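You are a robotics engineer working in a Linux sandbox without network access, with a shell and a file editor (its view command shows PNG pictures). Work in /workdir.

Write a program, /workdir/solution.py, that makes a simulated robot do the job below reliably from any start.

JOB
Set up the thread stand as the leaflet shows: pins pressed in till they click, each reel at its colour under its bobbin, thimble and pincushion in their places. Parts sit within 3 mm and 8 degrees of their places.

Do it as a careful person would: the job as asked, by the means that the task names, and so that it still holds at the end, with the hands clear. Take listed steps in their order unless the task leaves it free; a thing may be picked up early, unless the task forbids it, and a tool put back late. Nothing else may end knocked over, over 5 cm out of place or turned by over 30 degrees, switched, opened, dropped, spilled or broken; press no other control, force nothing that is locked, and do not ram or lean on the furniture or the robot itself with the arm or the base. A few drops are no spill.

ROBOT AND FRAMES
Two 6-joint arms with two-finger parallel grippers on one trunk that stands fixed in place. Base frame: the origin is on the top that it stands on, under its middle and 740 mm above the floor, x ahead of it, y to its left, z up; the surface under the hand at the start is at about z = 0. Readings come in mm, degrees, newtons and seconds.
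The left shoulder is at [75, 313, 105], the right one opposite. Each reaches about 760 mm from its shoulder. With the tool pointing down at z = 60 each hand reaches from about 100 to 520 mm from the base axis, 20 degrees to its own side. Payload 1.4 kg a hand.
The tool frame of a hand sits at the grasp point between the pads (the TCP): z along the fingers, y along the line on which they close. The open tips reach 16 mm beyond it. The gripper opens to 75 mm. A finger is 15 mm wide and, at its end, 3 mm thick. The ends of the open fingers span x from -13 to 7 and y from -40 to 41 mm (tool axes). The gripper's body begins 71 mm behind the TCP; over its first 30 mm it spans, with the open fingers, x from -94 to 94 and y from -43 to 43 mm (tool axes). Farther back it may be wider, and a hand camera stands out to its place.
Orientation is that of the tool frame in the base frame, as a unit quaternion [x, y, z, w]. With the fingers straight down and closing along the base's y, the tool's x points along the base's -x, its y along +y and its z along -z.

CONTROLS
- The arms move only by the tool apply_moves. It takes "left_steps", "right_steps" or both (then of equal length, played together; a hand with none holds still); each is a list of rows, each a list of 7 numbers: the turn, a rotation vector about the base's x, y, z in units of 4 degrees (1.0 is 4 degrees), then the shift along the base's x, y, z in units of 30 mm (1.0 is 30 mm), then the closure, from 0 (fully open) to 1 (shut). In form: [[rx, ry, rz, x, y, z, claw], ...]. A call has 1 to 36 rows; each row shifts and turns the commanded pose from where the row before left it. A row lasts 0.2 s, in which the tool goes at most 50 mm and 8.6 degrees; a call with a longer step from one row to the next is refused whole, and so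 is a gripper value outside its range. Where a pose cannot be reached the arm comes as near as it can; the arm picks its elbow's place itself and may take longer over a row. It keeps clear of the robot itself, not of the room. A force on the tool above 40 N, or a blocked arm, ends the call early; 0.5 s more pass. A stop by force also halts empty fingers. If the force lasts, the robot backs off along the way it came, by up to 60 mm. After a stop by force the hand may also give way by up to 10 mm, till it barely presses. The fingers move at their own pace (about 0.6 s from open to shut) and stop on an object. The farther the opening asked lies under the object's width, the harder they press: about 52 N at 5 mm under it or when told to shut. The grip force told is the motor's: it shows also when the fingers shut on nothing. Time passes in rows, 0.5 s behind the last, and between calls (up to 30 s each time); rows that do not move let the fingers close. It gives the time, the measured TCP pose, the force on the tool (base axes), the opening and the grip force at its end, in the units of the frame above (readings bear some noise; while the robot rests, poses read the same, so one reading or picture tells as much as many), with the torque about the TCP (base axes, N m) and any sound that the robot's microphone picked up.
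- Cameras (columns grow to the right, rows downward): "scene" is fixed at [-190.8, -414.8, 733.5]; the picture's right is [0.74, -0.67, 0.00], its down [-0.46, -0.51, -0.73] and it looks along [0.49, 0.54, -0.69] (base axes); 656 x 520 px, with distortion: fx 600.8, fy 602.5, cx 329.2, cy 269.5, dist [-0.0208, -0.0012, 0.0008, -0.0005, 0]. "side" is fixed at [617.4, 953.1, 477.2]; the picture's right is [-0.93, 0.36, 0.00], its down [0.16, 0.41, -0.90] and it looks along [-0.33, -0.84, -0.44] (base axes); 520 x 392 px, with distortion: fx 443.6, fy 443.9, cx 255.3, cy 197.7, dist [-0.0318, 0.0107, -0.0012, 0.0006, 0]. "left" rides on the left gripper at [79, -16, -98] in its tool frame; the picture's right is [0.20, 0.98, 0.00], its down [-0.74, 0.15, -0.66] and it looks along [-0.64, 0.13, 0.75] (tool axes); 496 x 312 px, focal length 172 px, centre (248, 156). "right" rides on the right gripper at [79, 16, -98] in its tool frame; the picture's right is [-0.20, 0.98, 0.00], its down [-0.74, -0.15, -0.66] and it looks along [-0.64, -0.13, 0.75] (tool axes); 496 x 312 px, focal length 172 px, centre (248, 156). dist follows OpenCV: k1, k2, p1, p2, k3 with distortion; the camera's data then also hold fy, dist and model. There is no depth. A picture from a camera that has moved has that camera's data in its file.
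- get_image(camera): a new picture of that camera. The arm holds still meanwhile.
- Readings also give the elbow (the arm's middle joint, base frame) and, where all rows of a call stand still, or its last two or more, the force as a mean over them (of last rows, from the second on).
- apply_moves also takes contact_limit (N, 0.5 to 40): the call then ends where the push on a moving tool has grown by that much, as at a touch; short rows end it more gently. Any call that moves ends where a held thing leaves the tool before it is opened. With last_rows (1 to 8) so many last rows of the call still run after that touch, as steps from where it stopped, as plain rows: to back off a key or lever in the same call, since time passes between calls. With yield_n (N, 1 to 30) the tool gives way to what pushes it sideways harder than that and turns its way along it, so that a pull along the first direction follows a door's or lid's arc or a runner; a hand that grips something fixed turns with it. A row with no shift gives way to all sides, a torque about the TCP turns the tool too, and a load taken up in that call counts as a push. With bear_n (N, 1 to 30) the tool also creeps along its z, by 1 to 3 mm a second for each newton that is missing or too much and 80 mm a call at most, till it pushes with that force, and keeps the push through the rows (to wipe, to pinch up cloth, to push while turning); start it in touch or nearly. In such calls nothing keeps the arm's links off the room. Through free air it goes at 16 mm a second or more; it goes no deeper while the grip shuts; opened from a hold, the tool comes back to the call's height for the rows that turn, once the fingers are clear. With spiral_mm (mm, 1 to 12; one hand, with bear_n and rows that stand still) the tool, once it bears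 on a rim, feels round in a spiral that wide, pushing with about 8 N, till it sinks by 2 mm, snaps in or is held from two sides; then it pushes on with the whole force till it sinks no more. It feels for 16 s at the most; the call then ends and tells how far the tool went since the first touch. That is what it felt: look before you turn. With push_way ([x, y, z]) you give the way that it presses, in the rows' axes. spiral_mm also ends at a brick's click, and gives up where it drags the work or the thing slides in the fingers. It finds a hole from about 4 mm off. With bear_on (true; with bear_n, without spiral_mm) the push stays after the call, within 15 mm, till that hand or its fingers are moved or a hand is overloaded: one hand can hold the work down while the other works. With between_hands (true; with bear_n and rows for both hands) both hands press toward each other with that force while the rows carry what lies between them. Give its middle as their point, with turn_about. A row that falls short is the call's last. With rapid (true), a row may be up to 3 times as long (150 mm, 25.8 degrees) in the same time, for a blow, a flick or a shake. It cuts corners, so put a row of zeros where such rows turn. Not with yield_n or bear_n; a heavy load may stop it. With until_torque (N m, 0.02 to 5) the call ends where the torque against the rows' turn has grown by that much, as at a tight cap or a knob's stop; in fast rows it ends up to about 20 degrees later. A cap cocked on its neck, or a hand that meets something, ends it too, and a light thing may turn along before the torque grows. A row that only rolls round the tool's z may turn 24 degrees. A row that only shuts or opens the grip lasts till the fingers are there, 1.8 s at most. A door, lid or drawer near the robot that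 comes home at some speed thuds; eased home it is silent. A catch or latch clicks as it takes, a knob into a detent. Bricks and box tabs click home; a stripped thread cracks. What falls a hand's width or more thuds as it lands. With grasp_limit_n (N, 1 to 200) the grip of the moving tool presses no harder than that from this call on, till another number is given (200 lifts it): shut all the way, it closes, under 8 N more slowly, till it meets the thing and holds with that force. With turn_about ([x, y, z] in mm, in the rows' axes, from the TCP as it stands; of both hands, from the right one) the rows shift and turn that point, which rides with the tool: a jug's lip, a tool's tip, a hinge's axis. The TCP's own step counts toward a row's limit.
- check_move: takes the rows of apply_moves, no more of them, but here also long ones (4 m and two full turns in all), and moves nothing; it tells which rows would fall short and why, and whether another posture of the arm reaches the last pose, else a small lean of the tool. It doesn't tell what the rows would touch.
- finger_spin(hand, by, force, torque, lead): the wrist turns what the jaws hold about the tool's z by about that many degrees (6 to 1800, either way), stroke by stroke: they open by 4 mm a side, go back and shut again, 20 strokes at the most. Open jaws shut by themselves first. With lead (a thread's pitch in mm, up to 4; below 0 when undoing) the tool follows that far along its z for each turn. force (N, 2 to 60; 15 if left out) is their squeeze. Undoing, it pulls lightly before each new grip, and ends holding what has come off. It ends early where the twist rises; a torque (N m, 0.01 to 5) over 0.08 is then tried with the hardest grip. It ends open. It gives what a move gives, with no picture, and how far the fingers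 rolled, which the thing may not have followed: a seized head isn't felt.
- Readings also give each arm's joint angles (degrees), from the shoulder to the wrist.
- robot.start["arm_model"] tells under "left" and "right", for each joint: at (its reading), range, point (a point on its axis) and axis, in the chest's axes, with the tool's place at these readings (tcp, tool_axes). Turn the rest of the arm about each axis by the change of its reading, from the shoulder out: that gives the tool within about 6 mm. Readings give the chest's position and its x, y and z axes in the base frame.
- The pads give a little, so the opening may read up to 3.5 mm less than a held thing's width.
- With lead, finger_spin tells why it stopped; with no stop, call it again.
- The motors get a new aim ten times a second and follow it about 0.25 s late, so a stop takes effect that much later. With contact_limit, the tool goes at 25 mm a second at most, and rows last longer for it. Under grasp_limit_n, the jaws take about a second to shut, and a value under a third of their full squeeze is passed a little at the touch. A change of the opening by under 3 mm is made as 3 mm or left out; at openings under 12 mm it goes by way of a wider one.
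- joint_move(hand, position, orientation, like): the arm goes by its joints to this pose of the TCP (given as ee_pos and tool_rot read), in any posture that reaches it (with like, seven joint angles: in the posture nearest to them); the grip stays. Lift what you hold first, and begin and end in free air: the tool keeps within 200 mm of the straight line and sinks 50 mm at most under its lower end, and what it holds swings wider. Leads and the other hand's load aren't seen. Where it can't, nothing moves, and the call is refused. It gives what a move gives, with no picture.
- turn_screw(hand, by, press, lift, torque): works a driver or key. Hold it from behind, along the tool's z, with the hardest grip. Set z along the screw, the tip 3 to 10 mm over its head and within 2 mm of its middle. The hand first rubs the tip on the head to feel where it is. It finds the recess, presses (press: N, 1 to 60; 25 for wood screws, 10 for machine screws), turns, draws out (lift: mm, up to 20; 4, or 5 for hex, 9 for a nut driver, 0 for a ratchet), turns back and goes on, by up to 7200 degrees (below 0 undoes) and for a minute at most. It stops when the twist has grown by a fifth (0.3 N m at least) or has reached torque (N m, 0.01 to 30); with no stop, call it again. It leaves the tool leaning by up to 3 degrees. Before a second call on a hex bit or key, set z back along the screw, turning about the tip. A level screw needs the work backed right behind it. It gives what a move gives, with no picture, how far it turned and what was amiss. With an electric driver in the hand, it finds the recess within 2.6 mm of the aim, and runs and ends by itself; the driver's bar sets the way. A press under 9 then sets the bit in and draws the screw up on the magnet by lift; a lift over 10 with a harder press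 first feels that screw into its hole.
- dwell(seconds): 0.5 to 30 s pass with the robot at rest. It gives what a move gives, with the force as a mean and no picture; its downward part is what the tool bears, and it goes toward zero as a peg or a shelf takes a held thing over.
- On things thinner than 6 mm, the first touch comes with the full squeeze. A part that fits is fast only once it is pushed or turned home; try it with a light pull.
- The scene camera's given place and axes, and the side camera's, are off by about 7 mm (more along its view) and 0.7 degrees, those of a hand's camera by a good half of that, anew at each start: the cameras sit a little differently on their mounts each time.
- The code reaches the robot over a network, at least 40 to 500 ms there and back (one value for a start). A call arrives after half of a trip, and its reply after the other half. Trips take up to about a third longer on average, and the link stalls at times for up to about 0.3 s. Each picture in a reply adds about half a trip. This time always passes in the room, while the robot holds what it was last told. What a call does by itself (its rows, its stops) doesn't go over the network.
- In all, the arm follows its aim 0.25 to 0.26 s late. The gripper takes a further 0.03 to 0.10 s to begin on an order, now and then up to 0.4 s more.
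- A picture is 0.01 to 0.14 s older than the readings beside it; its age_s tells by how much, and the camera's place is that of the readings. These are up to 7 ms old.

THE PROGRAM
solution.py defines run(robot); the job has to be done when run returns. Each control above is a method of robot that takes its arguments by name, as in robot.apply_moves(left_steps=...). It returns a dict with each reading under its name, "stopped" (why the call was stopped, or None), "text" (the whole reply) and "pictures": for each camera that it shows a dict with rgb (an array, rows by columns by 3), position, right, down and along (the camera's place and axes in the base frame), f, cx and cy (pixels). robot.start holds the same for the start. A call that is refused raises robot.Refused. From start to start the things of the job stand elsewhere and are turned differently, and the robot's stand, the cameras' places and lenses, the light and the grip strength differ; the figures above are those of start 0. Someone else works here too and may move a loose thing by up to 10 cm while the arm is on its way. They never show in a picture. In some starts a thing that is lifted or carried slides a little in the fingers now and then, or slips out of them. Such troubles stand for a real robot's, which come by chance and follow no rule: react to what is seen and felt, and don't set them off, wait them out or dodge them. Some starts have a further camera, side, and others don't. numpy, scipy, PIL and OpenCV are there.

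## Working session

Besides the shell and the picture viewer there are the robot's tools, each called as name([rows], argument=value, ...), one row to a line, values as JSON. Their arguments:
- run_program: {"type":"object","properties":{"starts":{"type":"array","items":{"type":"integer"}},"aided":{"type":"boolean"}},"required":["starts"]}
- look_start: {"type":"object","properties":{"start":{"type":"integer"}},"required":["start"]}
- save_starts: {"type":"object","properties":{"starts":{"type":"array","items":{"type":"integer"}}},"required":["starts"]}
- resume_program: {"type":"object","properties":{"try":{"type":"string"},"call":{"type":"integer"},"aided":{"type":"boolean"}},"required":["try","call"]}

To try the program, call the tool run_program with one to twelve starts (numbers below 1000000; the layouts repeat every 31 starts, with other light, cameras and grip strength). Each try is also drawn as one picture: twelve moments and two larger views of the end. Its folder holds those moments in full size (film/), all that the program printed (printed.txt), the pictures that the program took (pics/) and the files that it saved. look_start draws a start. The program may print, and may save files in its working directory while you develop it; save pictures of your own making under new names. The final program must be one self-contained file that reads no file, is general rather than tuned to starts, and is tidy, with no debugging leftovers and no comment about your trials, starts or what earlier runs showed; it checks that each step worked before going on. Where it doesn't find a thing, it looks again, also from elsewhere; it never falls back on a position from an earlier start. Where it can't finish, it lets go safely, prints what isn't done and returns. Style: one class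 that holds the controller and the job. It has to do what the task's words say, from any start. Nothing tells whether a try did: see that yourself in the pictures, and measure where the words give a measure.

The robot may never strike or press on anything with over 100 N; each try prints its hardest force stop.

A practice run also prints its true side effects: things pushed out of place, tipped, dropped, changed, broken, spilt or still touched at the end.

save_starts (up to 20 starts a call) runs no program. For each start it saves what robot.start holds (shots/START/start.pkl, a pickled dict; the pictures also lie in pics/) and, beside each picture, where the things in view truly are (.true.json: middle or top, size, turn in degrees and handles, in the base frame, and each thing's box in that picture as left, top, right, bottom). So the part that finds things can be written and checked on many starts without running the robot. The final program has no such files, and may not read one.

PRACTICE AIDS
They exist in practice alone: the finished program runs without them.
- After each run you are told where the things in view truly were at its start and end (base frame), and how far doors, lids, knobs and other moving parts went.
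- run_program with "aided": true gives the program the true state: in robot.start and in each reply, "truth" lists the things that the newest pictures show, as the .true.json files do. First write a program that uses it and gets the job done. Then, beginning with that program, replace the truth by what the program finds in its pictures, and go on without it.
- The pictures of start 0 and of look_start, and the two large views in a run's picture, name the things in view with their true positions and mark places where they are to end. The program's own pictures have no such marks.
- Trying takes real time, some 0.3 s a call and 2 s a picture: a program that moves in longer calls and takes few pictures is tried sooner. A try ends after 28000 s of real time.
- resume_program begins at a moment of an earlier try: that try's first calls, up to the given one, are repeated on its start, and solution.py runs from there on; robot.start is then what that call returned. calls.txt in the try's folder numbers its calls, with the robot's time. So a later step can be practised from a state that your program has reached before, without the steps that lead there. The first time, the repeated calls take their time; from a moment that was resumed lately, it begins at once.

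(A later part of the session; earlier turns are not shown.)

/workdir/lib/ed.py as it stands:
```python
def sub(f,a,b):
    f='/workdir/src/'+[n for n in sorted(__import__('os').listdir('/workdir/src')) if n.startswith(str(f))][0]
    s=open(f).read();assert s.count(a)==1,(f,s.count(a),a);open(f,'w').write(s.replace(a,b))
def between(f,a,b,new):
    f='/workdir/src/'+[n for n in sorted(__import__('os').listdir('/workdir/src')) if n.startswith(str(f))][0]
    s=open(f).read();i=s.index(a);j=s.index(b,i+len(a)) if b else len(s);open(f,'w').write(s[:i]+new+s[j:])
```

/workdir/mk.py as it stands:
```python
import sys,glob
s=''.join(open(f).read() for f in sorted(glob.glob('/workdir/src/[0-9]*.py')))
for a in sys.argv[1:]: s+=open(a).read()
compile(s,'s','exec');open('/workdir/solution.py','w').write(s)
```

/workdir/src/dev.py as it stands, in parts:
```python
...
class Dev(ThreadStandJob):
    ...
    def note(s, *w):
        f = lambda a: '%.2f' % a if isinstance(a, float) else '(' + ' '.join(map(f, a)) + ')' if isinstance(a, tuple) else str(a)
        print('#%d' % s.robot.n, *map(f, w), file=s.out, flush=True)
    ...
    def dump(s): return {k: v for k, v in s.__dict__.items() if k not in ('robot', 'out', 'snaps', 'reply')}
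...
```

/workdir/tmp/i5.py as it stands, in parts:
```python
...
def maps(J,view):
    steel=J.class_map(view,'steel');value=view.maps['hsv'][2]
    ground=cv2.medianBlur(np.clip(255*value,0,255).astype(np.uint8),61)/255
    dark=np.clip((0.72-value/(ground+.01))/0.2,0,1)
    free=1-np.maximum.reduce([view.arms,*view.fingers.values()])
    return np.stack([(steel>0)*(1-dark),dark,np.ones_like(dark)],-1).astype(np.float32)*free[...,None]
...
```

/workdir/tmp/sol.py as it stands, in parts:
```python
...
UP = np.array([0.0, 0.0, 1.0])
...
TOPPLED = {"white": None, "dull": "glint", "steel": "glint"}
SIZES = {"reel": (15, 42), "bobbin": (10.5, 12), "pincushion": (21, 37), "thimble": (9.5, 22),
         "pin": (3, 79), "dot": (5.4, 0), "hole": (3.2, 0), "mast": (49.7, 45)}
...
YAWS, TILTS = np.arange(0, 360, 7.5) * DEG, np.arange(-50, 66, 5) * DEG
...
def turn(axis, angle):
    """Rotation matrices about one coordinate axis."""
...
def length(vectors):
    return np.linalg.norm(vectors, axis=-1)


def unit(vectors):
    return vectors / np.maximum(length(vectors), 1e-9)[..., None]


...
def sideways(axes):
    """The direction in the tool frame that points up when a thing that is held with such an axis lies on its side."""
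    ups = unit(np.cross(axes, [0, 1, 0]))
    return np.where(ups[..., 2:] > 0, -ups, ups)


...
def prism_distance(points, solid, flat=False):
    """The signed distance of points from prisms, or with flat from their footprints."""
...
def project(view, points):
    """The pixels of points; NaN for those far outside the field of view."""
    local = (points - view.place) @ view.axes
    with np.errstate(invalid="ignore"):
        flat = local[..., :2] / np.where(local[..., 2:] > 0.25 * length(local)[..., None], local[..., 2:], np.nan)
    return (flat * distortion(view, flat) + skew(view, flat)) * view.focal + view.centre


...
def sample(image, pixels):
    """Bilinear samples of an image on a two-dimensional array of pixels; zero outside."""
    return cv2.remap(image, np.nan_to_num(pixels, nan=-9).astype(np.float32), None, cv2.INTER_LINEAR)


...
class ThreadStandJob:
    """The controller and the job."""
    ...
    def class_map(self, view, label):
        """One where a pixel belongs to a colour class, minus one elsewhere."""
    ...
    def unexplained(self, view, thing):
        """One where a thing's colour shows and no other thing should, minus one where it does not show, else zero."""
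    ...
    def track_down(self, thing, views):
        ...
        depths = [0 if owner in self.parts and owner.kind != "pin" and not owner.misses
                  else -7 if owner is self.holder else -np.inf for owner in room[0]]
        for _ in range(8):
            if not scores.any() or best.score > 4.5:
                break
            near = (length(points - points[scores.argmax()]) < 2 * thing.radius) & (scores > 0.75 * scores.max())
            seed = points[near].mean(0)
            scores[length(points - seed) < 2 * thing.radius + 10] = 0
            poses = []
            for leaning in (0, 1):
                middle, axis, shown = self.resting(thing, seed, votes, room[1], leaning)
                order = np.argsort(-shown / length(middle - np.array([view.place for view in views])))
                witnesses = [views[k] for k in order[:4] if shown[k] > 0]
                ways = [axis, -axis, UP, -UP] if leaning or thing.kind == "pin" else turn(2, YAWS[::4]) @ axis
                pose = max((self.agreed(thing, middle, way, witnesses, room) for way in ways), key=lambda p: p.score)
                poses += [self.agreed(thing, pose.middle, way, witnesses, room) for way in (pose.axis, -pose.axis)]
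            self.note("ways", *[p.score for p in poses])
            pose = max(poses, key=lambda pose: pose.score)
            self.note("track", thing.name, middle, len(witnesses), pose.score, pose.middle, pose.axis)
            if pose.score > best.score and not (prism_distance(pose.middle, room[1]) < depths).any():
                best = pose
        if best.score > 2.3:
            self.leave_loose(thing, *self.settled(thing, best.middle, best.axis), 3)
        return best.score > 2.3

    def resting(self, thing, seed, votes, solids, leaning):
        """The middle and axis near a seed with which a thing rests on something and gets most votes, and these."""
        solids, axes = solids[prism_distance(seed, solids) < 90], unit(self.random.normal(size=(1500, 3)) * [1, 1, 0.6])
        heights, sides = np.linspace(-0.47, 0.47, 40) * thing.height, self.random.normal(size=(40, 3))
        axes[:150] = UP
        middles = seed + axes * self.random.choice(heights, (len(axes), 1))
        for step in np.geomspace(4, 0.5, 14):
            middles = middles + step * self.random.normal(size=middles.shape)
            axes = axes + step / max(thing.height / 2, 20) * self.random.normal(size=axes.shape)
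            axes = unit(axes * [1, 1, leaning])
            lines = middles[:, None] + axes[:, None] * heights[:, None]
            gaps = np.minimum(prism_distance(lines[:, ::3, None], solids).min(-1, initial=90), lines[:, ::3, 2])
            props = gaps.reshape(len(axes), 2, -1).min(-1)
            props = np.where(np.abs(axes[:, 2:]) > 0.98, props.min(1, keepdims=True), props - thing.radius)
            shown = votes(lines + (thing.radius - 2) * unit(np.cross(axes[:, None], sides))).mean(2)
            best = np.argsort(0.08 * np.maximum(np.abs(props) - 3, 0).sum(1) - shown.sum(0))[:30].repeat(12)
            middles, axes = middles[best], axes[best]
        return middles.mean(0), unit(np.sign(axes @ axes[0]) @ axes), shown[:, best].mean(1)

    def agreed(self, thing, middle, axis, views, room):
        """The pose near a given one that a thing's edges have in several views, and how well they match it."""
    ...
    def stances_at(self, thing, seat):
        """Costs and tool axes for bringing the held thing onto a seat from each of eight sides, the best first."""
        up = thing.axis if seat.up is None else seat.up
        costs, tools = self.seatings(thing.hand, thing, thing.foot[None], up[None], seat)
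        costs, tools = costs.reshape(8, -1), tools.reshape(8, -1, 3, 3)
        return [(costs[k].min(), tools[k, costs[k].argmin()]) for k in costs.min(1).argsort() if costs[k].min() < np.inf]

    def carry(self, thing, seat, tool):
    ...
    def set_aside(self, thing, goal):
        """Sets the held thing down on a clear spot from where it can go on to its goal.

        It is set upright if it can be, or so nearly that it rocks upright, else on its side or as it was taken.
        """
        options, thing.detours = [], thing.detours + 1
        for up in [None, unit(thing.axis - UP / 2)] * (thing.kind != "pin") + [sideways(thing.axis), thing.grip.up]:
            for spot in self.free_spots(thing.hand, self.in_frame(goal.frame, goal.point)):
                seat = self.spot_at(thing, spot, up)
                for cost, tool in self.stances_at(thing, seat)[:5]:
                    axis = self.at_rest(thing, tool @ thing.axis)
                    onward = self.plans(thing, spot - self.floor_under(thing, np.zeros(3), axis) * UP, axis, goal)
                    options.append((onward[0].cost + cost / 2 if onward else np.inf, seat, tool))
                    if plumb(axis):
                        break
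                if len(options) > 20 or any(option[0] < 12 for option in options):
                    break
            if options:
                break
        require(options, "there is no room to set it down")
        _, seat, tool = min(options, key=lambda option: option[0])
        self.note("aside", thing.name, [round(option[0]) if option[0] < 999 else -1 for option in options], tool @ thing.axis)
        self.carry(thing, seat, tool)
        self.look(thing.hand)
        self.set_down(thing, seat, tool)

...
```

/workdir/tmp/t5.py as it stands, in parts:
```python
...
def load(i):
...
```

```bash
cd /workdir && cat src/6_work.py; cat tmp/x_toss.py; cat src/dev.py | head -50
```

```text
    # ---------------------------------------------------------------- the job

    def seat_at(self, choices, surface, base=None):
        """A place on the stand for one of some things. It may rest on what another seat holds."""
        kind = choices[0].kind
        height, entry, play = FITS[kind]
        return Record(choices=choices, base=base, thing=None, trouble="an earlier step is not done", frame=self.stand,
                      point=surface + height * UP, entry=entry, play=play, up=None,
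                      rise=max(entry + 16, SIZES[kind][1] + 9 - GRIPS[kind][1]))

    @staticmethod
    def filled(seat):
        return seat.thing is not None and seat.thing.done

    def attempt(self, step, *arguments):
        """Runs a step. If it breaks off, brings the hands into a safe state and gives the trouble."""
        try:
            return step(*arguments)
        except Exception as trouble:
            self.note("TROUBLE", repr(trouble)[:200], self.reply["stopped"], self.heard)
            self.loosen(self.stand, 2, 0.5 * DEG)
            for hand in SIDES:
                    self.recover(hand)
            return str(trouble)

    def recover(self, hand):
        """Takes stock of what a hand holds and raises it clear."""
        arm = self.arms[hand]
        self.get_in_step(hand)
        if arm.load and not self.has(hand, arm.load):
            self.lose(arm.load)
            arm.load.tried, arm.load = [], None
            self.take_readings(self.robot.dwell(seconds=3))
        if not arm.load and arm.opening == 0:
            self.set_gap(hand, arm.gap + 16)
        place, tool = self.tool_pose(hand)
        options = []
        for way in (backing(tool, run) for run in ((0,) if arm.load else (0, 0.6, 1.5))):
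            places = place + span(0, 90, 10)[:, None] * unit(way)
            joints = self.posture(hand, places, tool)
            count = max(np.cumprod(self.leeway(hand, joints) > 0).sum(), 1)
            clear = np.minimum(self.clearance(hand, joints[:count], arm.gap, load=arm.load), 14).round()
            best = clear.argmax()
            options.append((clear[best] + 3 * (clear[:best + 1].min() - clear[0]), places[best]))
        goal = max(options, key=lambda option: option[0])[1]
        if goal[2] > place[2]:
            self.glide(hand, goal, tool, touching=True)

    def find(self, thing):
        """Searches for a thing: first where it was, then all over the table, then for it lying anyhow.

        Where the hand has twice come for it and seen nothing from close by, something else has been taken for it.
        """
        if not thing.fallen:
            foot = self.pose_of(thing)[0]
            if thing.frame is thing.own and sum(length(place - foot) < 25 for _, _, place in thing.tried) > 1:
                self.note("mirage", thing.name, foot)
                thing.own.known, thing.tried, thing.mirages = False, [], [*thing.mirages, foot]
            if not (thing.frame.known and self.look_for(thing)):
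                self.look_around(thing)
            if thing.frame.known and not thing.misses:
                return
        known, thing.searches = thing.frame.known or thing.fallen, thing.searches + 1
        self.lose(thing)
        if not (known and self.look_closely(thing)) and self.track_down(thing, self.look_around()):
            self.look_closely(thing)
        thing.searches *= not thing.frame.known

    def look_closely(self, thing):
        views = [*itertools.islice(self.views_of(self.middle_of(thing)), 3), *map(self.look, self.cameras)]
        return self.track_down(thing, views)

    def fetch(self, choices, seat):
        """Picks up one of some things, a fallen one or else the handiest, by a hold that suits the seat."""
        if any(thing.frame is self.holder and thing.misses > 1 for thing in choices):
            self.find_again(self.holder)
        for thing in choices:
            if (not thing.frame.known or thing.misses > 1) and thing.searches < 4:
                self.find(thing)
                if not thing.frame.known and thing.kind != "pin":
                    self.suppose(seat)
        choices = sorted((thing for thing in choices if thing.frame.known), key=lambda thing: not thing.fallen)
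        require(choices, "it is not to be seen")
        if choices[0].kind != "pin" and self.on_seat(choices[0], seat):
            self.suppose(seat)
            self.confirm([seat])
            return
        plans = []
        for thing in choices:
            plans += self.plans(thing, *self.pose_of(thing), seat)
            if any(plan.cost < 1 or thing.fallen and len(thing.tried) < 3 for plan in plans):
                break
        cramped = min((plan.onward for plan in plans), default=0) + CRAMPED
        if not any(plan.cost < cramped for plan in plans):
            plans += self.extractions(choices[0], cramped)
        plan = self.first_allowed(plans)
        if not plan:
            self.look_for(choices[0])
            require(False, "no hand can take it")
        self.note("plan", plan.thing.name, plan.cost, plan.hand, plan.tool[:, 2], plan.way, plan.gap, *self.pose_of(plan.thing))
        if self.descend(plan):
            (self.take if plan.gap else self.drag)(plan)

    def first_allowed(self, plans):
        """Approaches by the best plan that the robot allows, and gives it."""
        return next((plan for slack, count in ((5, 12), (1, 50)) for plan in self.varied(plans, count)
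                     if self.approach(plan, slack)), None)

    def advance(self, seat):
        """Brings a thing to a seat, or a step nearer to it. A grip that has failed is made anew."""
        if not self.held():
            self.fetch([thing for thing in seat.choices if not thing.done], seat)
        for thing in self.held():
            stances = self.stances_at(thing, seat)
            if not stances or thing.grip.tries > (thing.kind == "pin"):
                self.set_aside(thing, seat)
            else:
                self.note("stance", stances[0][0], stances[0][1][:, 0], stances[0][1][:, 2])
                self.put(thing, seat, stances[0][1])

    def held(self):
        return [arm.load for arm in self.arms.values() if arm.load]

    def fill(self, seat):
        """Works on a seat until it is filled or the tries are used up, and ends with empty hands."""
        for _ in range(8):
            if not self.filled(seat):
                seat.trouble = self.attempt(self.advance, seat) or "it did not get to its seat"
        for _ in range(3):
            for thing in self.held():
                self.attempt(self.set_aside, thing, seat)
        for thing in self.held():
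            self.attempt(self.set_down, thing)

    def assemble(self):
        """Fills the seats in the leaflet's order, checks them all, and mends what is amiss. Gives what is not done."""
        pins = [self.seat_at(self.pins, hole) for hole in HOLES]
        reels = [self.seat_at([reel], *rest) for reel, *rest in zip(self.reels, HOLES, pins)]
        bobbins = [self.seat_at([bobbin], *rest) for bobbin, *rest in zip(self.bobbins, HOLES, reels)]
        others = [self.seat_at([self.thimble], PEG), self.seat_at([self.cushion], RECESS)]
        seats = pins + reels + bobbins + others
        for _ in range(2):
            for seat in pins * 2 + reels * 2 + bobbins * 2 + others * 2:
                if not self.held() and (seat.base is None or self.filled(seat.base)):
                    self.fill(seat)
            seated = [seat for seat in bobbins + others if self.filled(seat)]
            for seat in seated:
                self.suppose(seat)
            if not self.attempt(self.confirm, seated) and all(map(self.filled, seats)):
                break
        names = [f"the pin at {colour}" for colour in COLOURS] + [s.choices[0].name for s in reels + bobbins + others]
        return [f"{name}: {seat.trouble}" for name, seat in zip(names, seats) if not self.filled(seat)]

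    def work(self):
        """Does the job, takes the hands clear, and prints what could not be done."""
        views = [self.view_of(name, self.robot.start["pictures"][name]) for name in self.cameras]
        for hand in SIDES:
            self.attempt(self.withdraw, hand)
        if all(self.attempt(self.survey, views) for _ in range(3)):
            undone = ["the whole job: the hands could not look over the table"]
        else:
            undone = self.assemble()
        for hand in SIDES:
            self.attempt(self.park, hand)
        for line in undone:
            print("Not done:", line)

    def note(self, *words):
        pass


def run(robot):
    ThreadStandJob(robot).work()

class Toss(Dev):
    """Test harness: leaves pins, reels and bobbins alone, and lets the thimble or the cushion go over the table again and again."""
    def assemble(s):
        rng=np.random.default_rng(int(abs(s.robot.start['left_ee_pos'][0])*10))
        for k,t in enumerate([s.thimble,s.thimble,s.cushion,s.thimble]):
            seat=s.seat_at([t],PEG if t is s.thimble else RECESS)
            def toss():
                t.done=False;t.tried=[]
                plan=s.first_allowed(s.plans(t,*s.pose_of(t),seat));require(s.descend(plan),'again');s.take(plan);hand=t.hand
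                for _ in range(200):
                    spots=s.free_spots(hand,np.array([rng.uniform(150,400),rng.uniform(-300,300),0]))
                    place=spots[0]+[0,0,rng.uniform(60,130)];tool=attitude(rng.uniform(0,6.28),rng.uniform(-60,75)*DEG)
                    j=s.posture(hand,place,tool)
                    if s.leeway(hand,j)>3*DEG and s.clearance(hand,j[None],60,load=t)>12 and (tool@t.axis)[2]<.8: break
                s.park(other_than(hand),place);s.travel(hand,j);s.note('DROP',t.name,*s.pose_of(t))
                s.set_gap(hand,s.arms[hand].gap+3);s.set_gap(hand,0);require(False,'dropped')
            if s.attempt(toss)!='dropped': s.attempt(toss)
            t.detours=0;n=s.robot.n
            for _ in range(3): s.fill(seat)
            print(t.name,n,s.robot.n-n,s.filled(seat) or seat.trouble)
            if not s.filled(seat): break
        return []
def run(robot): Toss(robot).go()


import pickle, time, traceback, os
np.set_printoptions(precision=2, suppress=True, linewidth=200)
class Spy:
    def __init__(s, robot): s.r, s.n, s.start, s.Refused, s.truth, s.log = robot, 0, robot.start, robot.Refused, None, []
    def __getattr__(s, name):
        def call(**k):
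            s.n += 1
            t = time.time(); r = getattr(s.r, name)(**k); r['real'] = time.time() - t
            if name == 'get_image' and r.get('truth'): s.truth = r['truth']
            s.log.append((s.n, name, k, {a: b for a, b in r.items() if a != 'pictures'}))
            return r
        return call
class Dev(ThreadStandJob):
    def __init__(s, robot):
        s.out = open('notes.txt', 'w'); s.snaps = open('snaps.pkl', 'wb'); s.t0 = time.time()
        super().__init__(Spy(robot))
    def note(s, *w):
        f = lambda a: '%.2f' % a if isinstance(a, float) else '(' + ' '.join(map(f, a)) + ')' if isinstance(a, tuple) else str(a)
        print('#%d' % s.robot.n, *map(f, w), file=s.out, flush=True)
    def recover(s, hand):
        try: super().recover(hand)
        except Exception as e: s.note('MORE', repr(e)[:200]); raise
    def attempt(s, step, *a):
        def inner(*a):
            try: return step(*a)
            except (RuntimeError, s.robot.Refused): raise
            except Exception: print(traceback.format_exc()[-700:]); raise
        return super().attempt(inner, *a)
    def dump(s): return {k: v for k, v in s.__dict__.items() if k not in ('robot', 'out', 'snaps', 'reply')}
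    def view_of(s, name, picture):
        pickle.dump((s.robot.n, name, {k: v for k, v in picture.items() if k != 'rgb'}, s.dump(), s.robot.truth), s.snaps)
        return super().view_of(name, picture)
    def restore(s, path, call):
        with open(path, 'rb') as f:
            while True:
                n, _, _, d, _ = pickle.load(f)
                if n == call: break
        s.__dict__.update(d); s.robot.n = n; s.t0 = time.time()
    def go(s):
        try: s.main()
        except Exception: print(traceback.format_exc()[-900:])
        s.note('real', time.time() - s.t0, 'cpu', time.process_time(), 'MB', __import__('resource').getrusage(0).ru_maxrss // 1000)
        pickle.dump((s.robot.log, s.dump()), open('log.pkl', 'wb')); s.snaps.close()
    def main(s): s.work()
def run(robot): Dev(robot).go()
```

```bash
cd /workdir && cp -r src src_bak15 && cat src/2_room.py | sed -n 150,330p
```

```text
        if passable(start, goal):
            return ends
        lifts = np.zeros((11, 6))
        lifts[:, 1:4] = np.radians([[-6, 0, 0], [-12, 0, 0], [-20, 0, 0], [-30, 0, 0], [0, -10, 0], [0, -22, 0],
                                    [-14, 10, 0], [-28, 18, 0], [-42, 22, 0], [8, -20, 8], [0, -12, -14]])
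        shares = self.random.uniform(-0.15, 1.15, (90, 6))
        spread = start + shares * (goal - start)
        spread[:, 0] += self.random.normal(0, 12 * DEG, 90)
        spread[:, 1:4] = self.random.uniform(np.radians([-45, -35, -40]), np.radians([15, 25, -7]), (90, 3))
        asides = inverse(end_places + grid([-45, 0, 45], [-45, 0, 45], [25])[:, None], end_tools).reshape(-1, 6)
        nodes = np.r_[start + lifts, goal + lifts, asides[np.isfinite(asides).all(1)], spread, arm.trail]
        nodes = np.r_[ends, nodes[free(nodes)]]
        costs = length((nodes[:, None] - nodes) * [1, 1.2, 1.2, 0.7, 0.6, 0.4]) + 0.15
        costs[0, 1] = costs[1, 0] = 0
        checked = set()
        for _ in range(250):
            before = dijkstra(costs, indices=0, return_predecessors=True)[1]
            if before[1] < 0:
                break
            way = [1]
            while way[0]:
                way.insert(0, before[way[0]])
            for a, b in zip(way, way[1:]):
                if (a, b) not in checked:
                    if not passable(nodes[a], nodes[b]):
                        costs[a, b] = costs[b, a] = 0
                        break
                    checked.add((a, b))
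            else:
                return nodes[way]
        return None

    @staticmethod
    def floor_under(thing, foot, axis):
        return foot[2] + min(axis[2] * thing.height, 0) - thing.radius * length(axis[:2])

    def holds(self, thing, foot, axis, higher, aside, lean=0):
        """The ways to take a thing: the tool's axes by hold and yaw, and its foot and axis in the tool frame."""
        if plumb(axis):
            tilts, height, below = TILTS, GRIPS[thing.kind][1] + higher, foot + axis * thing.height * (axis[2] < 0)
            tools = attitude(YAWS, tilts[:, None], lean * DEG)
        else:
            tilts, height = np.tile(TILTS, 2), max(thing.radius - 9, 1.6) + min(higher, thing.radius / 3)
            below = foot + axis * (GRIPS[thing.kind][2] + aside * thing.height / 45)
            below[2] = max(below[2] - thing.radius - 2.5, self.floor_under(thing, foot, axis))
            tools = attitude(np.arctan2(axis[1], axis[0]) + np.repeat([0, np.pi], len(TILTS)), tilts)[:, None]
        up = tools[:, 0, 2]
        pad = np.clip(-3 + 6 * np.clip(tilts / (40 * DEG), -1, 1) + aside, -10, 4)[:, None] * [1, 0, 0] + 11 * UP
        lowest = np.minimum(up @ [7, 0, 16], up @ [-13, 0, 16])
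        feet = pad - up * (height + (pad * up).sum(1) - lowest)[:, None] + (foot - below) @ tools[:, 0]
        return tools, feet, axis @ tools[:, 0]

    @staticmethod
    def foot_first(thing, foot, axis):
        """Of a held thing whose ends are alike, counts the end that points out of the fingers as its foot."""
        flip = (axis[..., 2:] > 0) & (thing.kind in ALIKE)
        return foot + flip * axis * thing.height, np.where(flip, -axis, axis)

    def stances(self, hand, thing, tools, feet, foot, floor, rise, gap):
        """The cost of each hold and yaw for having a thing's foot at a place, and for lifting it off."""
        places = foot - (tools @ feet[:, None, :, None])[..., 0]
        low, high = self.posture(hand, places, tools), self.posture(hand, places + rise, tools)
        leeway = np.minimum(self.leeway(hand, low), self.leeway(hand, high))
        good, cost = leeway > 2.5 * DEG, np.full(leeway.shape, np.inf)
        if good.any():
            beneath = [part for part in self.parts if part.done and length((self.pose_of(part)[0] - foot)[:2]) < 5]
            batches = np.array_split(np.r_[low[good], high[good]], good.sum() // 100 + 1)
            clear = np.concatenate([self.clearance(hand, joints, gap, np.r_[foot[:2], floor], None, [thing, *beneath])
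                                    for joints in batches]).reshape(2, -1).min(0)
            cost[good] = (np.where(clear > 1.5, np.maximum(10 - clear, 0) ** 2 / 6, np.inf)
                          + np.maximum(7 - leeway[good] / DEG, 0) ** 2 / 12
                          + (low[good, 4] / (45 * DEG)) ** 2 + (low[good, 5] / (110 * DEG)) ** 2
                          + (np.maximum(-low[good, 2] - 30 * DEG, 0) / (25 * DEG)) ** 2)
        for used, tool, place in thing.tried:
            if used == hand and length(place - foot) < 15:
                cost += 8 * np.exp(-((tools - tool) ** 2).sum((-1, -2)) / 0.3)
        return cost

    def seatings(self, hand, thing, feet, ups, seat):
        """The costs and tool axes, by hold and yaw, for seating a thing with a direction of the tool upward.

        A camera that looks almost level cannot tell distances well, and does not see a pin's hole. The fingers hide
        those of the stand's marks that lie straight beyond them, and those behind the camera are out of its sight.
        """
        tools, foot = turn(2, YAWS) @ (uprighting(ups @ DOWN) @ DOWN)[:, None], self.in_frame(seat.frame, seat.point)
        cost = self.stances(hand, thing, tools, feet, foot, foot[2] if seat.entry else -5, seat.rise * UP,
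                            GRIPS[thing.kind][0] + 12)
        steepest, patience = STEEPEST[thing.kind]
        if seat.entry and thing.detours < patience:
            cost[ups[:, 0] < -np.sin(steepest * DEG)] = np.inf
        marks = self.in_frame(self.stand, HOLES) - foot + (22 - seat.rise) * UP
        hidden = unit(tools[..., 0] * [1, 1, 0]) @ unit(marks * [1, 1, 0]).T < -0.85
        hidden |= tools[..., 0] @ marks.T + feet[:, None, :1] > 68
        return cost + np.maximum(hidden.sum(-1) - 3, 0) * (seat.entry > 0), tools

    def plans(self, thing, foot, axis, seat):
        """The ways of taking a thing to a seat, if need be by way of the table, the best first.

        Where room is short, the hand opens less, comes in along its fingers, and takes the thing higher up or
        with the edge of its pads. A thing that is upside down is taken so that it can be laid on its side.
        """
        options, (width, _, _, higher) = [], GRIPS[thing.kind]
        for extra, spare, run, *hold in ((0, 16, 0, 0, 0), (1, 14, 0.6, 0, 0), (2, 12, 1.5, 0, 0),
                                         (3, 10, 1.2, higher, 0), (6, 10, 1.5, 0, 8), (6, 10, 1.5, 0, -8)):
            if any(option.cost < extra + 1 for option in options):
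                break
            tools, feet, axes = self.holds(thing, foot, axis, *hold)
            held_feet, held_axes = self.foot_first(thing, feet, axes)
            ups = sideways(held_axes) if axis[2] < -0.4 and thing in (self.cushion, self.thimble) else held_axes
            awkward = np.minimum(((np.arctan2(-ups[:, 0], -ups[:, 2]) - 10 * DEG) / (25 * DEG)) ** 2, 20)
            for hand in SIDES:
                found = self.reaches(hand, thing, foot, axis, tools, feet, width + spare, run)
                rows, onward = sorted({option.row for option in found}), np.zeros(len(feet))
                if rows:
                    onward[rows] = self.seatings(hand, thing, held_feet[rows], held_axes[rows], seat)[0].min(1)
                onward = np.minimum(onward, np.inf if thing.kind == "pin" and standing(axis) else DETOUR) + awkward
                for option in found:
                    option.onward = onward[option.row]
                    option.cost += extra + option.onward
                options += [option for option in found if np.isfinite(option.cost)]
        return sorted(options, key=lambda option: option.cost)

    def reaches(self, hand, thing, foot, axis, tools, feet, gap, run):
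        """Those of some holds that a hand can get to, on a slant with some run unless the thing is in a socket."""
        ways = backing(tools, run * (thing.frame is thing.own))
        cost = self.stances(hand, thing, tools, feet, foot, self.floor_under(thing, foot, axis),
                            self.lift(thing, axis) * ways, gap)
        good = np.isfinite(cost)
        eyes = foot + (tools @ (camera_mount(hand)[0] - feet)[:, None, :, None])[good][..., 0]
        sights = np.linspace(foot + axis * thing.height * 0.7, eyes, 12)[1:, :, None]
        cost[good] += 4 * (prism_distance(sights, self.solids([thing])[1]) < 0).any((0, 2))
        return [Record(cost=cost[i, j], thing=thing, hand=hand, row=i, tool=tools[i, j], hold=feet[i], way=ways[i, j],
                       gap=gap) for i, j in np.argwhere(good)]

    def extractions(self, thing, cost):
        """The ways of getting a cramped thing out: a bobbin under the shut fingers, a thimble between leaning ones."""
        (foot, axis), (width, height, _, higher), options = self.pose_of(thing), GRIPS[thing.kind], []
        styles = {"bobbin": [(0, 1.2, thing.height - height, -8, 0)],
                  "thimble": [(width + spare, 0.45, higher + more, aside, lean) for lean in span(-30, 30, 10)
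                              for spare, more, aside in ((14, 0, 0), (7, 2, 0), (7, 2, 8))]}
        for (gap, run, *hold), hand in itertools.product(styles.get(thing.kind, []) * standing(axis), SIDES):
            tools, feet, _ = self.holds(thing, foot, axis, *hold)
            rows = (TILTS < 0) | (gap > 0)
            options += self.reaches(hand, thing, foot, axis, tools[rows], feet[rows], gap, run)
        for option in options:
            option.cost += cost + 2 * (0 < option.gap < width + 10)
        return options

    @staticmethod
    def varied(options, count):
        """The best of some options one after the other, each unlike those before it."""
        costs, tools = np.array([option.cost for option in options]), np.array([option.tool for option in options])
        for _ in range(min(count, len(options))):
            best = costs.argmin()
            yield options[best]
            same = [option.hand == options[best].hand and option.thing is options[best].thing for option in options]
            costs += 5 * np.exp(-((tools - tools[best]) ** 2).sum((1, 2)) / 0.1) * same
            costs[best] = np.inf

    @staticmethod
    def lift(thing, axis):
        """How far over its grip the hand stays while it travels."""
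        return max(thing.height + 12, 52) - GRIPS[thing.kind][1] if standing(axis) else 45

    def free_spots(self, hand, goal):
        """Clear places on the table in easy reach of a hand, well apart, those near a goal first."""
        spots, chosen = grid(span(130, 430, 25), span(-420, 420, 25), [0]), []
        room = prism_distance(spots[:, None], self.solids()[1], flat=True).min(1)
        room = np.minimum(room, (self.bounds - spots @ BEARINGS.T).min(1) - 100)
        cost = (length(spots - goal) + 2 * np.abs(length(spots - shoulder(hand)) - 300) - 4 * np.minimum(room, 90))
        for spot in spots[room > 40][np.argsort(cost[room > 40])]:
            if len(chosen) < 10 and all(length(spot - other) > 70 for other in chosen):
                chosen.append(spot)
        return chosen
```

```bash
cd /workdir && cat lib/dev.py lib/ed.py fin.py; cat tmp/x_inv.py | head -40
```

```text
import sys,glob,pickle,json,time,os
sys.path[:0]=['/workdir/lib','/workdir/tmp']
def source(): return ''.join(open(f).read() for f in sorted(glob.glob('/workdir/src/[0-9]*.py')))
if not os.path.exists('/workdir/tmp/sol.py') or open('/workdir/tmp/sol.py').read()!=source(): open('/workdir/tmp/sol%d'%os.getpid(),'w').write(source());os.replace('/workdir/tmp/sol%d'%os.getpid(),'/workdir/tmp/sol.py')
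from sol import *
from cam import show
from tr import truth
np.set_printoptions(precision=2,suppress=True,linewidth=170)
def poly(im,px,s,col,o=(0,0)):
    px=px[np.isfinite(px[:,0])]
    if len(px)>2: cv2.polylines(im,[np.round(cv2.convexHull(((px-o+.5)*s-.5).astype(np.float32))*16).astype(np.int32)],True,col,1,cv2.LINE_AA,4)
def draw(J,v,s=1,box=None,solids=True):
    im=np.clip(v.image,0,255).astype(np.uint8);m=v.arms.copy()
    for f in v.fingers.values(): m|=f
    o=np.array(box[:2] if box else (0,0))
    if box: im=im[box[1]:box[3],box[0]:box[2]];m=m[box[1]:box[3],box[0]:box[2]]
    im=cv2.resize(im,None,fx=s,fy=s,interpolation=cv2.INTER_CUBIC);m=cv2.resize(m,im.shape[1::-1],interpolation=cv2.INTER_NEAREST)
    cv2.drawContours(im,cv2.findContours(m,cv2.RETR_LIST,cv2.CHAIN_APPROX_NONE)[0],-1,(255,128,0),1)
    if solids:
      for ow,so in zip(*J.solids(J.parts)): poly(im,project(v,prism_corners(so)),s,(0,200,255),o)
    for t in J.things:
        if t.frame.known or t.hand:
            seen=any(t is u for u in getattr(v,'seen',[]))
            for _,_,px in J.outline(v,t,*J.pose_of(t)): poly(im,px,s,(0,255,0) if seen else (255,0,255) if t.hand else (255,0,0),o)
    return im
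def tname(t): return {'reel':f'{t.colour} cotton reel','bobbin':f'{t.colour} wound bobbin','pincushion':'red pincushion','thimble':'steel thimble'}.get(t.kind)
def rundir(n): return '/workdir/runs/'+(n if 'start' in n else n.replace('_','_start'))
def snaps(run,calls=None,names=None):
    d=rundir(run)
    files=sorted([f for f in glob.glob(d+'/pics/*.png') if not os.path.basename(f).startswith('000_')],key=lambda f:int(os.path.basename(f).split('_')[0]))
    gi=[int(l.split()[0]) for l in open(d+'/calls.txt') if 'get_image' in l];fmap=dict(zip(gi[::-1],files[::-1]))
    if len(files)<len(gi):
        gi=[n for n,nm,_,_ in logof(run)[0] if nm=='get_image'];fmap=dict(zip(gi[::-1],files[::-1]))
    with open(d+'/snaps.pkl','rb') as f:
        while True:
            try: n,name,pic,st,tr=pickle.load(f)
            except Exception: return
            if calls is not None and n not in calls or names and name not in names: continue
            fn=fmap.get(n,'') if n else f'{d}/pics/000_{name}.png'
            if not os.path.exists(fn): continue
            pic['rgb']=cv2.imread(fn)[...,::-1].copy()
            J=ThreadStandJob.__new__(ThreadStandJob);J.__dict__=st;J.n=n;J.truth=tr
            J.robot=Record(get_image=lambda camera,p=pic:{'pictures':{camera:p}},n=n)
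            yield J,name,pic
def logof(run): return pickle.load(open(rundir(run)+'/log.pkl','rb'))
def sub(f,a,b):
    f='/workdir/src/'+[n for n in sorted(__import__('os').listdir('/workdir/src')) if n.startswith(str(f))][0]
    s=open(f).read();assert s.count(a)==1,(f,s.count(a),a);open(f,'w').write(s.replace(a,b))
def between(f,a,b,new):
    f='/workdir/src/'+[n for n in sorted(__import__('os').listdir('/workdir/src')) if n.startswith(str(f))][0]
    s=open(f).read();i=s.index(a);j=s.index(b,i+len(a)) if b else len(s);open(f,'w').write(s[:i]+new+s[j:])
"""Builds the tidy solution (notes stripped) into the given path and lints it."""
import sys,glob,re,ast
s=''.join(open(f).read() for f in sorted(glob.glob('/workdir/src/[0-9]*.py')))
s=s.replace('''\n    def note(self, *words):\n        pass\n''','')
s='\n'.join(l.rstrip() for l in s.split('\n') if 'self.note(' not in l)
tree=ast.parse(s);open(sys.argv[1],'w').write(s)
for i,l in enumerate(s.split('\n'),1):
    if len(l)>120: print('long',i,l.strip()[:70])
for f in ast.walk(tree):
    if isinstance(f,ast.FunctionDef):
        names=[n for n in ast.walk(f) if isinstance(n,ast.Name)]
        loads={n.id for n in names if isinstance(n.ctx,ast.Load)}
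        un=({n.id for n in names if isinstance(n.ctx,ast.Store)}|{a.arg for a in f.args.args})-loads-{'_'}
        if un: print('unused in',f.name,un)
        if len(re.findall(r'\b'+f.name+r'\b',s))<2 and f.name not in('run','__init__'): print('unused function',f.name)
for n in tree.body:
    if isinstance(n,ast.Assign):
        for m in ast.walk(n.targets[0]):
            if isinstance(m,ast.Name) and len(re.findall(r'\b'+m.id+r'\b',s))<2: print('unused const',m.id)
keys={k.arg for n in ast.walk(tree) if isinstance(n,ast.Call) and getattr(n.func,'id','')=='Record' for k in n.keywords}
keys|={n.attr for n in ast.walk(tree) if isinstance(n,ast.Attribute) and isinstance(n.ctx,ast.Store)}
print('unread fields',keys-{n.attr for n in ast.walk(tree) if isinstance(n,ast.Attribute) and isinstance(n.ctx,ast.Load)})
print(len(s.split('\n')),'lines')

class Inv(Dev):
    """Test harness: lets the cushion or the thimble go over the table, upside down or anyhow, and lets the program recover."""
    def main(s):
        s.restore('/workdir/runs/049_start312/snaps.pkl',696);s.look('left')
        rng=np.random.default_rng(SEED)
        seat=s.seat_at([s.cushion],RECESS)
        for k in range(ROUNDS):
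            for _ in range(2): s.fill(seat)
            print(k,s.robot.n,s.filled(seat),seat.trouble)
            if not s.filled(seat) or k==ROUNDS-1: break
            t=s.cushion
            def toss():
                t.done=False;t.tried=[]
                plans=[p for p in s.plans(t,*s.pose_of(t),seat)]
                plan=s.first_allowed(plans);s.descend(plan);s.take(plan);hand=t.hand
                for _ in range(200):
                    spots=s.free_spots(hand,np.array([rng.uniform(150,400),rng.uniform(-300,300),0]))
                    place=spots[0]+[0,0,rng.uniform(60,130)];tool=attitude(rng.uniform(0,6.28),rng.uniform(-60,75)*DEG)
                    j=s.posture(hand,place,tool)
                    if s.leeway(hand,j)>3*DEG and s.clearance(hand,j[None],60,load=t)>12 and (tool@t.axis)[2]<.6: break
                s.park(other_than(hand),place);s.travel(hand,j);s.note('DROP',t.name,*s.pose_of(t))
                s.set_gap(hand,s.arms[hand].gap+3);s.set_gap(hand,0);require(False,'dropped')
            s.attempt(toss);t.detours=0
        for hand in SIDES: s.park(hand)
SEED,ROUNDS=2,7
def run(robot): Inv(robot).go()
```

```bash
cd /workdir && PYTHONPATH=lib python - <<'E'
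from ed import *
sub('0_head','''SIZES = {"reel"''','''# Rings on the thimble, counted from its middle: radius, height, outward and upward part of the normal, share of area.
SKIN = np.array([(2.5, -11, 0, -1, 0.3), (5.8, -11, 0, -1, 0.8), (9.1, -9, 1, 0.07, 1), (8.8, -4.5, 1, 0.07, 1),
                 (8.5, 0, 1, 0.07, 1), (8.2, 4.5, 1, 0.07, 1), (7, 8.3, 0.82, 0.57, 0.7), (3.5, 10.2, 0.16, 0.99, 0.45)])
SIZES = {"reel"''')
sub('3_vision','''    def resting(self,''','''    def toppled_thimble(self, seed, views, maps, solids):
        """The pose near a seed in which the thimble lies or is upside down, and how well it matches some views.

        Its mouth is dark, and its skin is bright where it mirrors what is overhead rather than the table.
        """
        rings, shades = SKIN.repeat(16, 0), []
        around = turn(2, np.arange(len(rings)) * np.pi / 8)[:, :, 0]
        skin, normals = around * rings[:, :1] + UP * rings[:, 1:2], around * rings[:, 2:3] + UP * rings[:, 3:4]
        for view, unknown in zip(views, maps):
            value = np.clip(view.image.max(-1), 1, 255).astype(np.uint8)
            dark = np.clip(3.6 - 5.0 * value / cv2.medianBlur(value, 61), 0, 1)
            bright = (self.class_map(view, "steel") > 0) * (1 - dark)
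            shades.append((np.stack([bright, dark, np.ones_like(dark)], -1) * np.abs(unknown)[..., None]).astype("f"))
        floors = np.r_[0, solids[prism_distance(seed, solids, flat=True) < 5, 7]]
        middles, yaws = np.tile(seed, (1500, 1)), self.random.uniform(0, 2 * np.pi, 1500)
        tips = np.where(np.arange(1500) < 250, np.pi, np.pi / 2 + 0.07)
        for step in np.geomspace(5, 0.4, 9):
            middles = middles + step * self.random.normal(size=middles.shape) * [1, 1, 0.5]
            yaws = yaws + step / 12 * self.random.normal(size=len(yaws))
            axes = np.swapaxes(turn(2, yaws) @ turn(1, tips), 1, 2)
            points, facing = middles[:, None] + skin @ axes, normals @ axes
            scores = -0.02 * np.abs(middles[:, 2:] - 10 - floors).min(1) ** 2
            for view, image in zip(views, shades):
                sight = unit(view.place - middles)[:, None]
                cosine = (facing * sight).sum(-1)
                bright, dark, seen = np.moveaxis(sample(image, project(view, points)), -1, 0)
                gains = np.where(2 * cosine * facing[..., 2] > sight[..., 2], 2 * bright + dark / 2 - seen, -dark / 2)
                gains = np.where(rings[:, 3] < 0, 3 * dark + 1.3 * bright - seen, gains) * np.maximum(cosine, 0)
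                scores += gains @ rings[:, 4] / 12 * min(1.6 * view.focal[0] / length(seed - view.place), 1)
            best = Record(middle=middles[scores.argmax()], axis=axes[scores.argmax(), 2], score=scores.max())
            kept = np.repeat([np.argsort(np.where(tips == tip, -scores, np.inf))[:10] for tip in set(tips)], 10)
            middles, yaws, tips = middles[kept], yaws[kept], tips[kept]
        return best

    def resting(self,''')
E
cat > tmp/i6.py <<'E'
import sys,re;sys.path[:0]=['/workdir/lib']
from dev import *
data=pickle.load(open('tmp/thim.pkl','rb'))
t0=time.time();res=[]
inv={22,*range(25,31),*range(32,42),49,50,60,61};upr={2,3,4,14,16,72};fal={9,17,18,19,45,47,66}
for k,(c,d,vs) in enumerate(data):
    J=ThreadStandJob.__new__(ThreadStandJob);J.__dict__=d
    for v in vs: v.image=v.image.astype(np.float32)
    t=J.thimble;room=J.solids([t]);maps=[J.unexplained(v,t) for v in vs]
    owners,solids=J.solids(J.parts)
    p=J.toppled_thimble(c[2],vs,maps,solids[[o is J.stand for o in owners]])
    q=J.agreed(t,c[2],UP,vs,room);q=J.agreed(t,q.middle,UP,vs,room)
    r=J.agreed(t,p.middle,p.axis,vs,room)
    res.append((p,q))
    print(k,'inv' if k in inv else 'UPR' if k in upr else 'FALSE' if k in fal else 'ly',len(vs),'%.1f %.0f | up %.1f | same %.1f'%(p.score,p.axis[2],q.score,r.score),end=' ;; ' if k%3<2 else '\n')
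    for v in vs: v.maps.clear()
print((time.time()-t0)/len(data));pickle.dump(res,open('tmp/thim_res.pkl','wb'))
E
python tmp/i6.py
```

```text
0 ly 5 6.5 -0 | up 1.6 | same 4.3 ;; 1 ly 5 6.4 -0 | up 1.6 | same 5.9 ;; 2 UPR 5 2.6 -0 | up 7.5 | same 3.5
3 UPR 5 3.3 -0 | up 7.4 | same 2.4 ;; 4 UPR 5 2.1 -1 | up 7.4 | same 1.2 ;; 5 ly 5 5.3 -0 | up 2.5 | same 8.0
6 ly 5 5.9 -0 | up 1.4 | same 6.0 ;; 7 ly 5 2.9 -0 | up 5.7 | same 5.2 ;; 8 ly 5 4.6 -0 | up 1.1 | same 4.3
9 FALSE 5 0.3 -0 | up 0.0 | same 3.7 ;; 10 ly 5 4.8 -0 | up 3.7 | same 5.7 ;; 11 ly 5 5.0 -0 | up 1.3 | same 4.1
12 ly 5 5.4 -0 | up 2.8 | same 6.3 ;; 13 ly 5 4.5 -0 | up 4.0 | same 7.6 ;; 14 UPR 5 1.8 -0 | up 6.3 | same 3.8
15 ly 5 4.8 -0 | up 3.9 | same 4.5 ;; 16 UPR 5 1.8 -0 | up 4.7 | same 0.0 ;; 17 FALSE 5 -0.1 -1 | up 0.0 | same 0.0
18 FALSE 5 -0.5 -1 | up 0.0 | same 1.1 ;; 19 FALSE 5 0.4 -0 | up 0.0 | same 4.4 ;; 20 ly 5 3.6 -0 | up 0.0 | same 1.2
21 ly 5 4.6 -0 | up 2.8 | same 2.6 ;; 22 inv 5 6.7 -1 | up 4.6 | same 4.0 ;; 23 ly 5 3.7 -0 | up 2.7 | same 2.6
24 ly 5 4.8 -0 | up 0.0 | same 2.9 ;; 25 inv 5 6.7 -1 | up 4.6 | same 4.5 ;; 26 inv 5 6.6 -1 | up 4.7 | same 4.2
27 inv 5 6.5 -1 | up 4.4 | same 4.3 ;; 28 inv 5 6.4 -1 | up 4.8 | same 3.9 ;; 29 inv 5 7.8 -1 | up 3.2 | same 5.8
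30 inv 5 9.5 -1 | up 4.4 | same 7.2 ;; 31 ly 5 6.4 -0 | up 4.7 | same 5.9 ;; 32 inv 5 9.2 -1 | up 7.4 | same 7.2
33 inv 5 9.6 -1 | up 7.9 | same 7.1 ;; 34 inv 5 9.6 -1 | up 7.4 | same 7.4 ;; 35 inv 5 9.0 -1 | up 6.1 | same 7.3
36 inv 5 9.5 -1 | up 7.7 | same 6.8 ;; 37 inv 5 9.0 -1 | up 7.3 | same 5.9 ;; 38 inv 5 9.3 -1 | up 7.4 | same 7.5
39 inv 5 9.5 -1 | up 7.3 | same 7.3 ;; 40 inv 5 9.5 -1 | up 7.7 | same 7.2 ;; 41 inv 5 9.4 -1 | up 6.2 | same 7.2
42 ly 5 6.2 -0 | up 5.9 | same 4.7 ;; 43 ly 5 3.9 -0 | up 4.2 | same 5.7 ;; 44 ly 5 5.5 -0 | up 4.5 | same 4.6
45 FALSE 5 0.1 -0 | up 0.0 | same 4.1 ;; 46 ly 5 1.4 -0 | up 4.5 | same 2.7 ;; 47 FALSE 5 -8.3 -0 | up 0.0 | same 1.1
48 ly 5 5.6 -0 | up 0.0 | same 3.0 ;; 49 inv 5 8.6 -1 | up 7.6 | same 7.3 ;; 50 inv 5 9.9 -1 | up 7.6 | same 6.8
51 ly 5 8.1 -0 | up 3.2 | same 6.0 ;; 52 ly 5 8.1 -0 | up 4.3 | same 5.5 ;; 53 ly 5 8.4 -0 | up 4.5 | same 5.8
54 ly 5 8.2 -0 | up 4.6 | same 4.4 ;; 55 ly 5 8.0 -0 | up 4.2 | same 6.0 ;; 56 ly 5 4.9 -0 | up 3.0 | same 4.5
57 ly 5 6.2 -0 | up 1.2 | same 4.3 ;; 58 ly 5 5.6 -0 | up 4.6 | same 7.8 ;; 59 ly 5 5.2 -0 | up 6.0 | same 6.6
60 inv 5 8.7 -1 | up 7.4 | same 5.5 ;; 61 inv 5 9.1 -1 | up 7.3 | same 5.3 ;; 62 ly 5 6.2 -0 | up 1.3 | same 2.6
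63 ly 5 5.2 -0 | up 2.8 | same 2.8 ;; 64 ly 5 5.1 -0 | up 1.5 | same 3.9 ;; 65 ly 5 5.9 -0 | up 1.5 | same 4.2
66 FALSE 2 1.0 -1 | up 0.0 | same 0.0 ;; 67 ly 5 4.0 -0 | up 4.5 | same 6.2 ;; 68 ly 5 7.1 -0 | up 5.3 | same 7.7
69 ly 5 4.6 -0 | up 2.8 | same 4.5 ;; 70 ly 5 5.3 -0 | up 4.2 | same 4.6 ;; 71 ly 5 5.4 -0 | up 4.1 | same 4.7
72 UPR 5 1.2 -0 | up 5.9 | same 1.0 ;; 0.7046132936869582
```

```bash
cd /workdir && PYTHONPATH=lib python - <<'E'
from ed import *
between('3_vision','''            poses = []
            for leaning in (0, 1):''','''            if pose.score > best.score and not''','''            poses = (self.thimble_poses(seed, views, maps, room) if thing is self.thimble
                     else self.poses_near(thing, seed, views, votes, room))
            pose = max(poses, key=lambda pose: pose.score)
            self.note("track", thing.name, seed, [round(p.score, 1) for p in poses], pose.middle, pose.axis)
''')
sub('3_vision','''    def toppled_thimble(self, seed, views, maps, solids):
''','''    def poses_near(self, thing, seed, views, votes, room):
        """The poses near a seed in which a thing may lie flat or lean, either way round, with their scores."""
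        poses = []
        for leaning in (0, 1):
            middle, axis, shown = self.resting(thing, seed, votes, room[1], leaning)
            order = np.argsort(-shown / length(middle - np.array([view.place for view in views])))
            witnesses = [views[k] for k in order[:4] if shown[k] > 0]
            ways = [axis, -axis, UP, -UP] if leaning or thing.kind == "pin" else turn(2, YAWS[::4]) @ axis
            pose = max((self.agreed(thing, middle, way, witnesses, room) for way in ways), key=lambda p: p.score)
            poses += [self.agreed(thing, pose.middle, way, witnesses, room) for way in (pose.axis, -pose.axis)]
        return poses

    def thimble_poses(self, seed, views, maps, room):
        """The thimble upright and toppled near a seed. The upright outline fits a toppled one too, so it counts less."""
        order = np.argsort([length(seed - view.place) / view.focal[0] for view in views])
        order = [k for k in order if sample(maps[k], project(views[k], seed[None, None])).any()][:5]
        views, maps = [views[k] for k in order], [maps[k] for k in order]
        upright = self.agreed(self.thimble, self.agreed(self.thimble, seed, UP, views, room).middle, UP, views, room)
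        upright.score *= 0.6
        return upright, self.toppled_thimble(seed, views, maps, room[1][[owner is self.stand for owner in room[0]]])

    def toppled_thimble(self, seed, views, maps, solids):
''')
sub('5_job','''        for up in [None, unit(thing.axis - UP / 2)] * (thing.kind != "pin") + [sideways(thing.axis), thing.grip.up]:
''','''        lying = sideways(thing.axis)
        ups = [lying] if thing.kind == "pin" else [None, unit(thing.axis - UP / 2), lying, unit(lying - UP / 2)]
        for up in [*ups, thing.grip.up]:
''')
sub('5_job','''It is set upright if it can be, or so nearly that it rocks upright, else on its side or as it was taken.''','''It is set upright if it can be, else on its side, or so nearly that it rocks into place, else as it was taken.''')
E
python fin.py tmp/fin_try.py; python mk.py src/dev.py tmp/x_toss.py
```

```text
long 67 (8.5, 0, 1, 0.07, 1), (8.2, 4.5, 1, 0.07, 1), (7, 8.3, 0.82, 0.57, 0.7
long 1328 """The thimble upright and toppled near a seed. The upright outline fi
long 1932 return [(costs[k].min(), tools[k, costs[k].argmin()]) for k in costs.m
unread fields set()
2322 lines
```

```bash
cd /workdir && PYTHONPATH=lib python - <<'E'
from ed import *
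sub('0_head','''(8.8, -4.5, 1, 0.07, 1),
                 (8.5, 0, 1, 0.07, 1), (8.2, 4.5, 1, 0.07, 1), (7, 8.3, 0.82, 0.57, 0.7), (3.5, 10.2, 0.16, 0.99, 0.45)])''','''(8.8, -4.5, 1, 0.07, 1),
                 (8.5, 0, 1, 0.07, 1), (8.2, 4.5, 1, 0.07, 1), (7, 8.3, 0.82, 0.57, 0.7), (3.5, 10.2, 0.16, 1, 0.45)])''')
sub('3_vision','''The upright outline fits a toppled one too, so it counts less.''','''The upright outline fits either, so it counts less.''')
sub('5_job','''        return [(costs[k].min(), tools[k, costs[k].argmin()]) for k in costs.min(1).argsort() if costs[k].min() < np.inf]
''','''        least = costs.min(1)
        return [(least[k], tools[k, costs[k].argmin()]) for k in least.argsort() if least[k] < np.inf]
''')
E
sed -i 's/\[s.thimble,s.thimble,s.cushion,s.thimble\]/[s.thimble]*3/' tmp/x_toss.py
python fin.py tmp/fin_try.py; python mk.py src/dev.py tmp/x_toss.py
```

```text
unread fields set()
2323 lines
```

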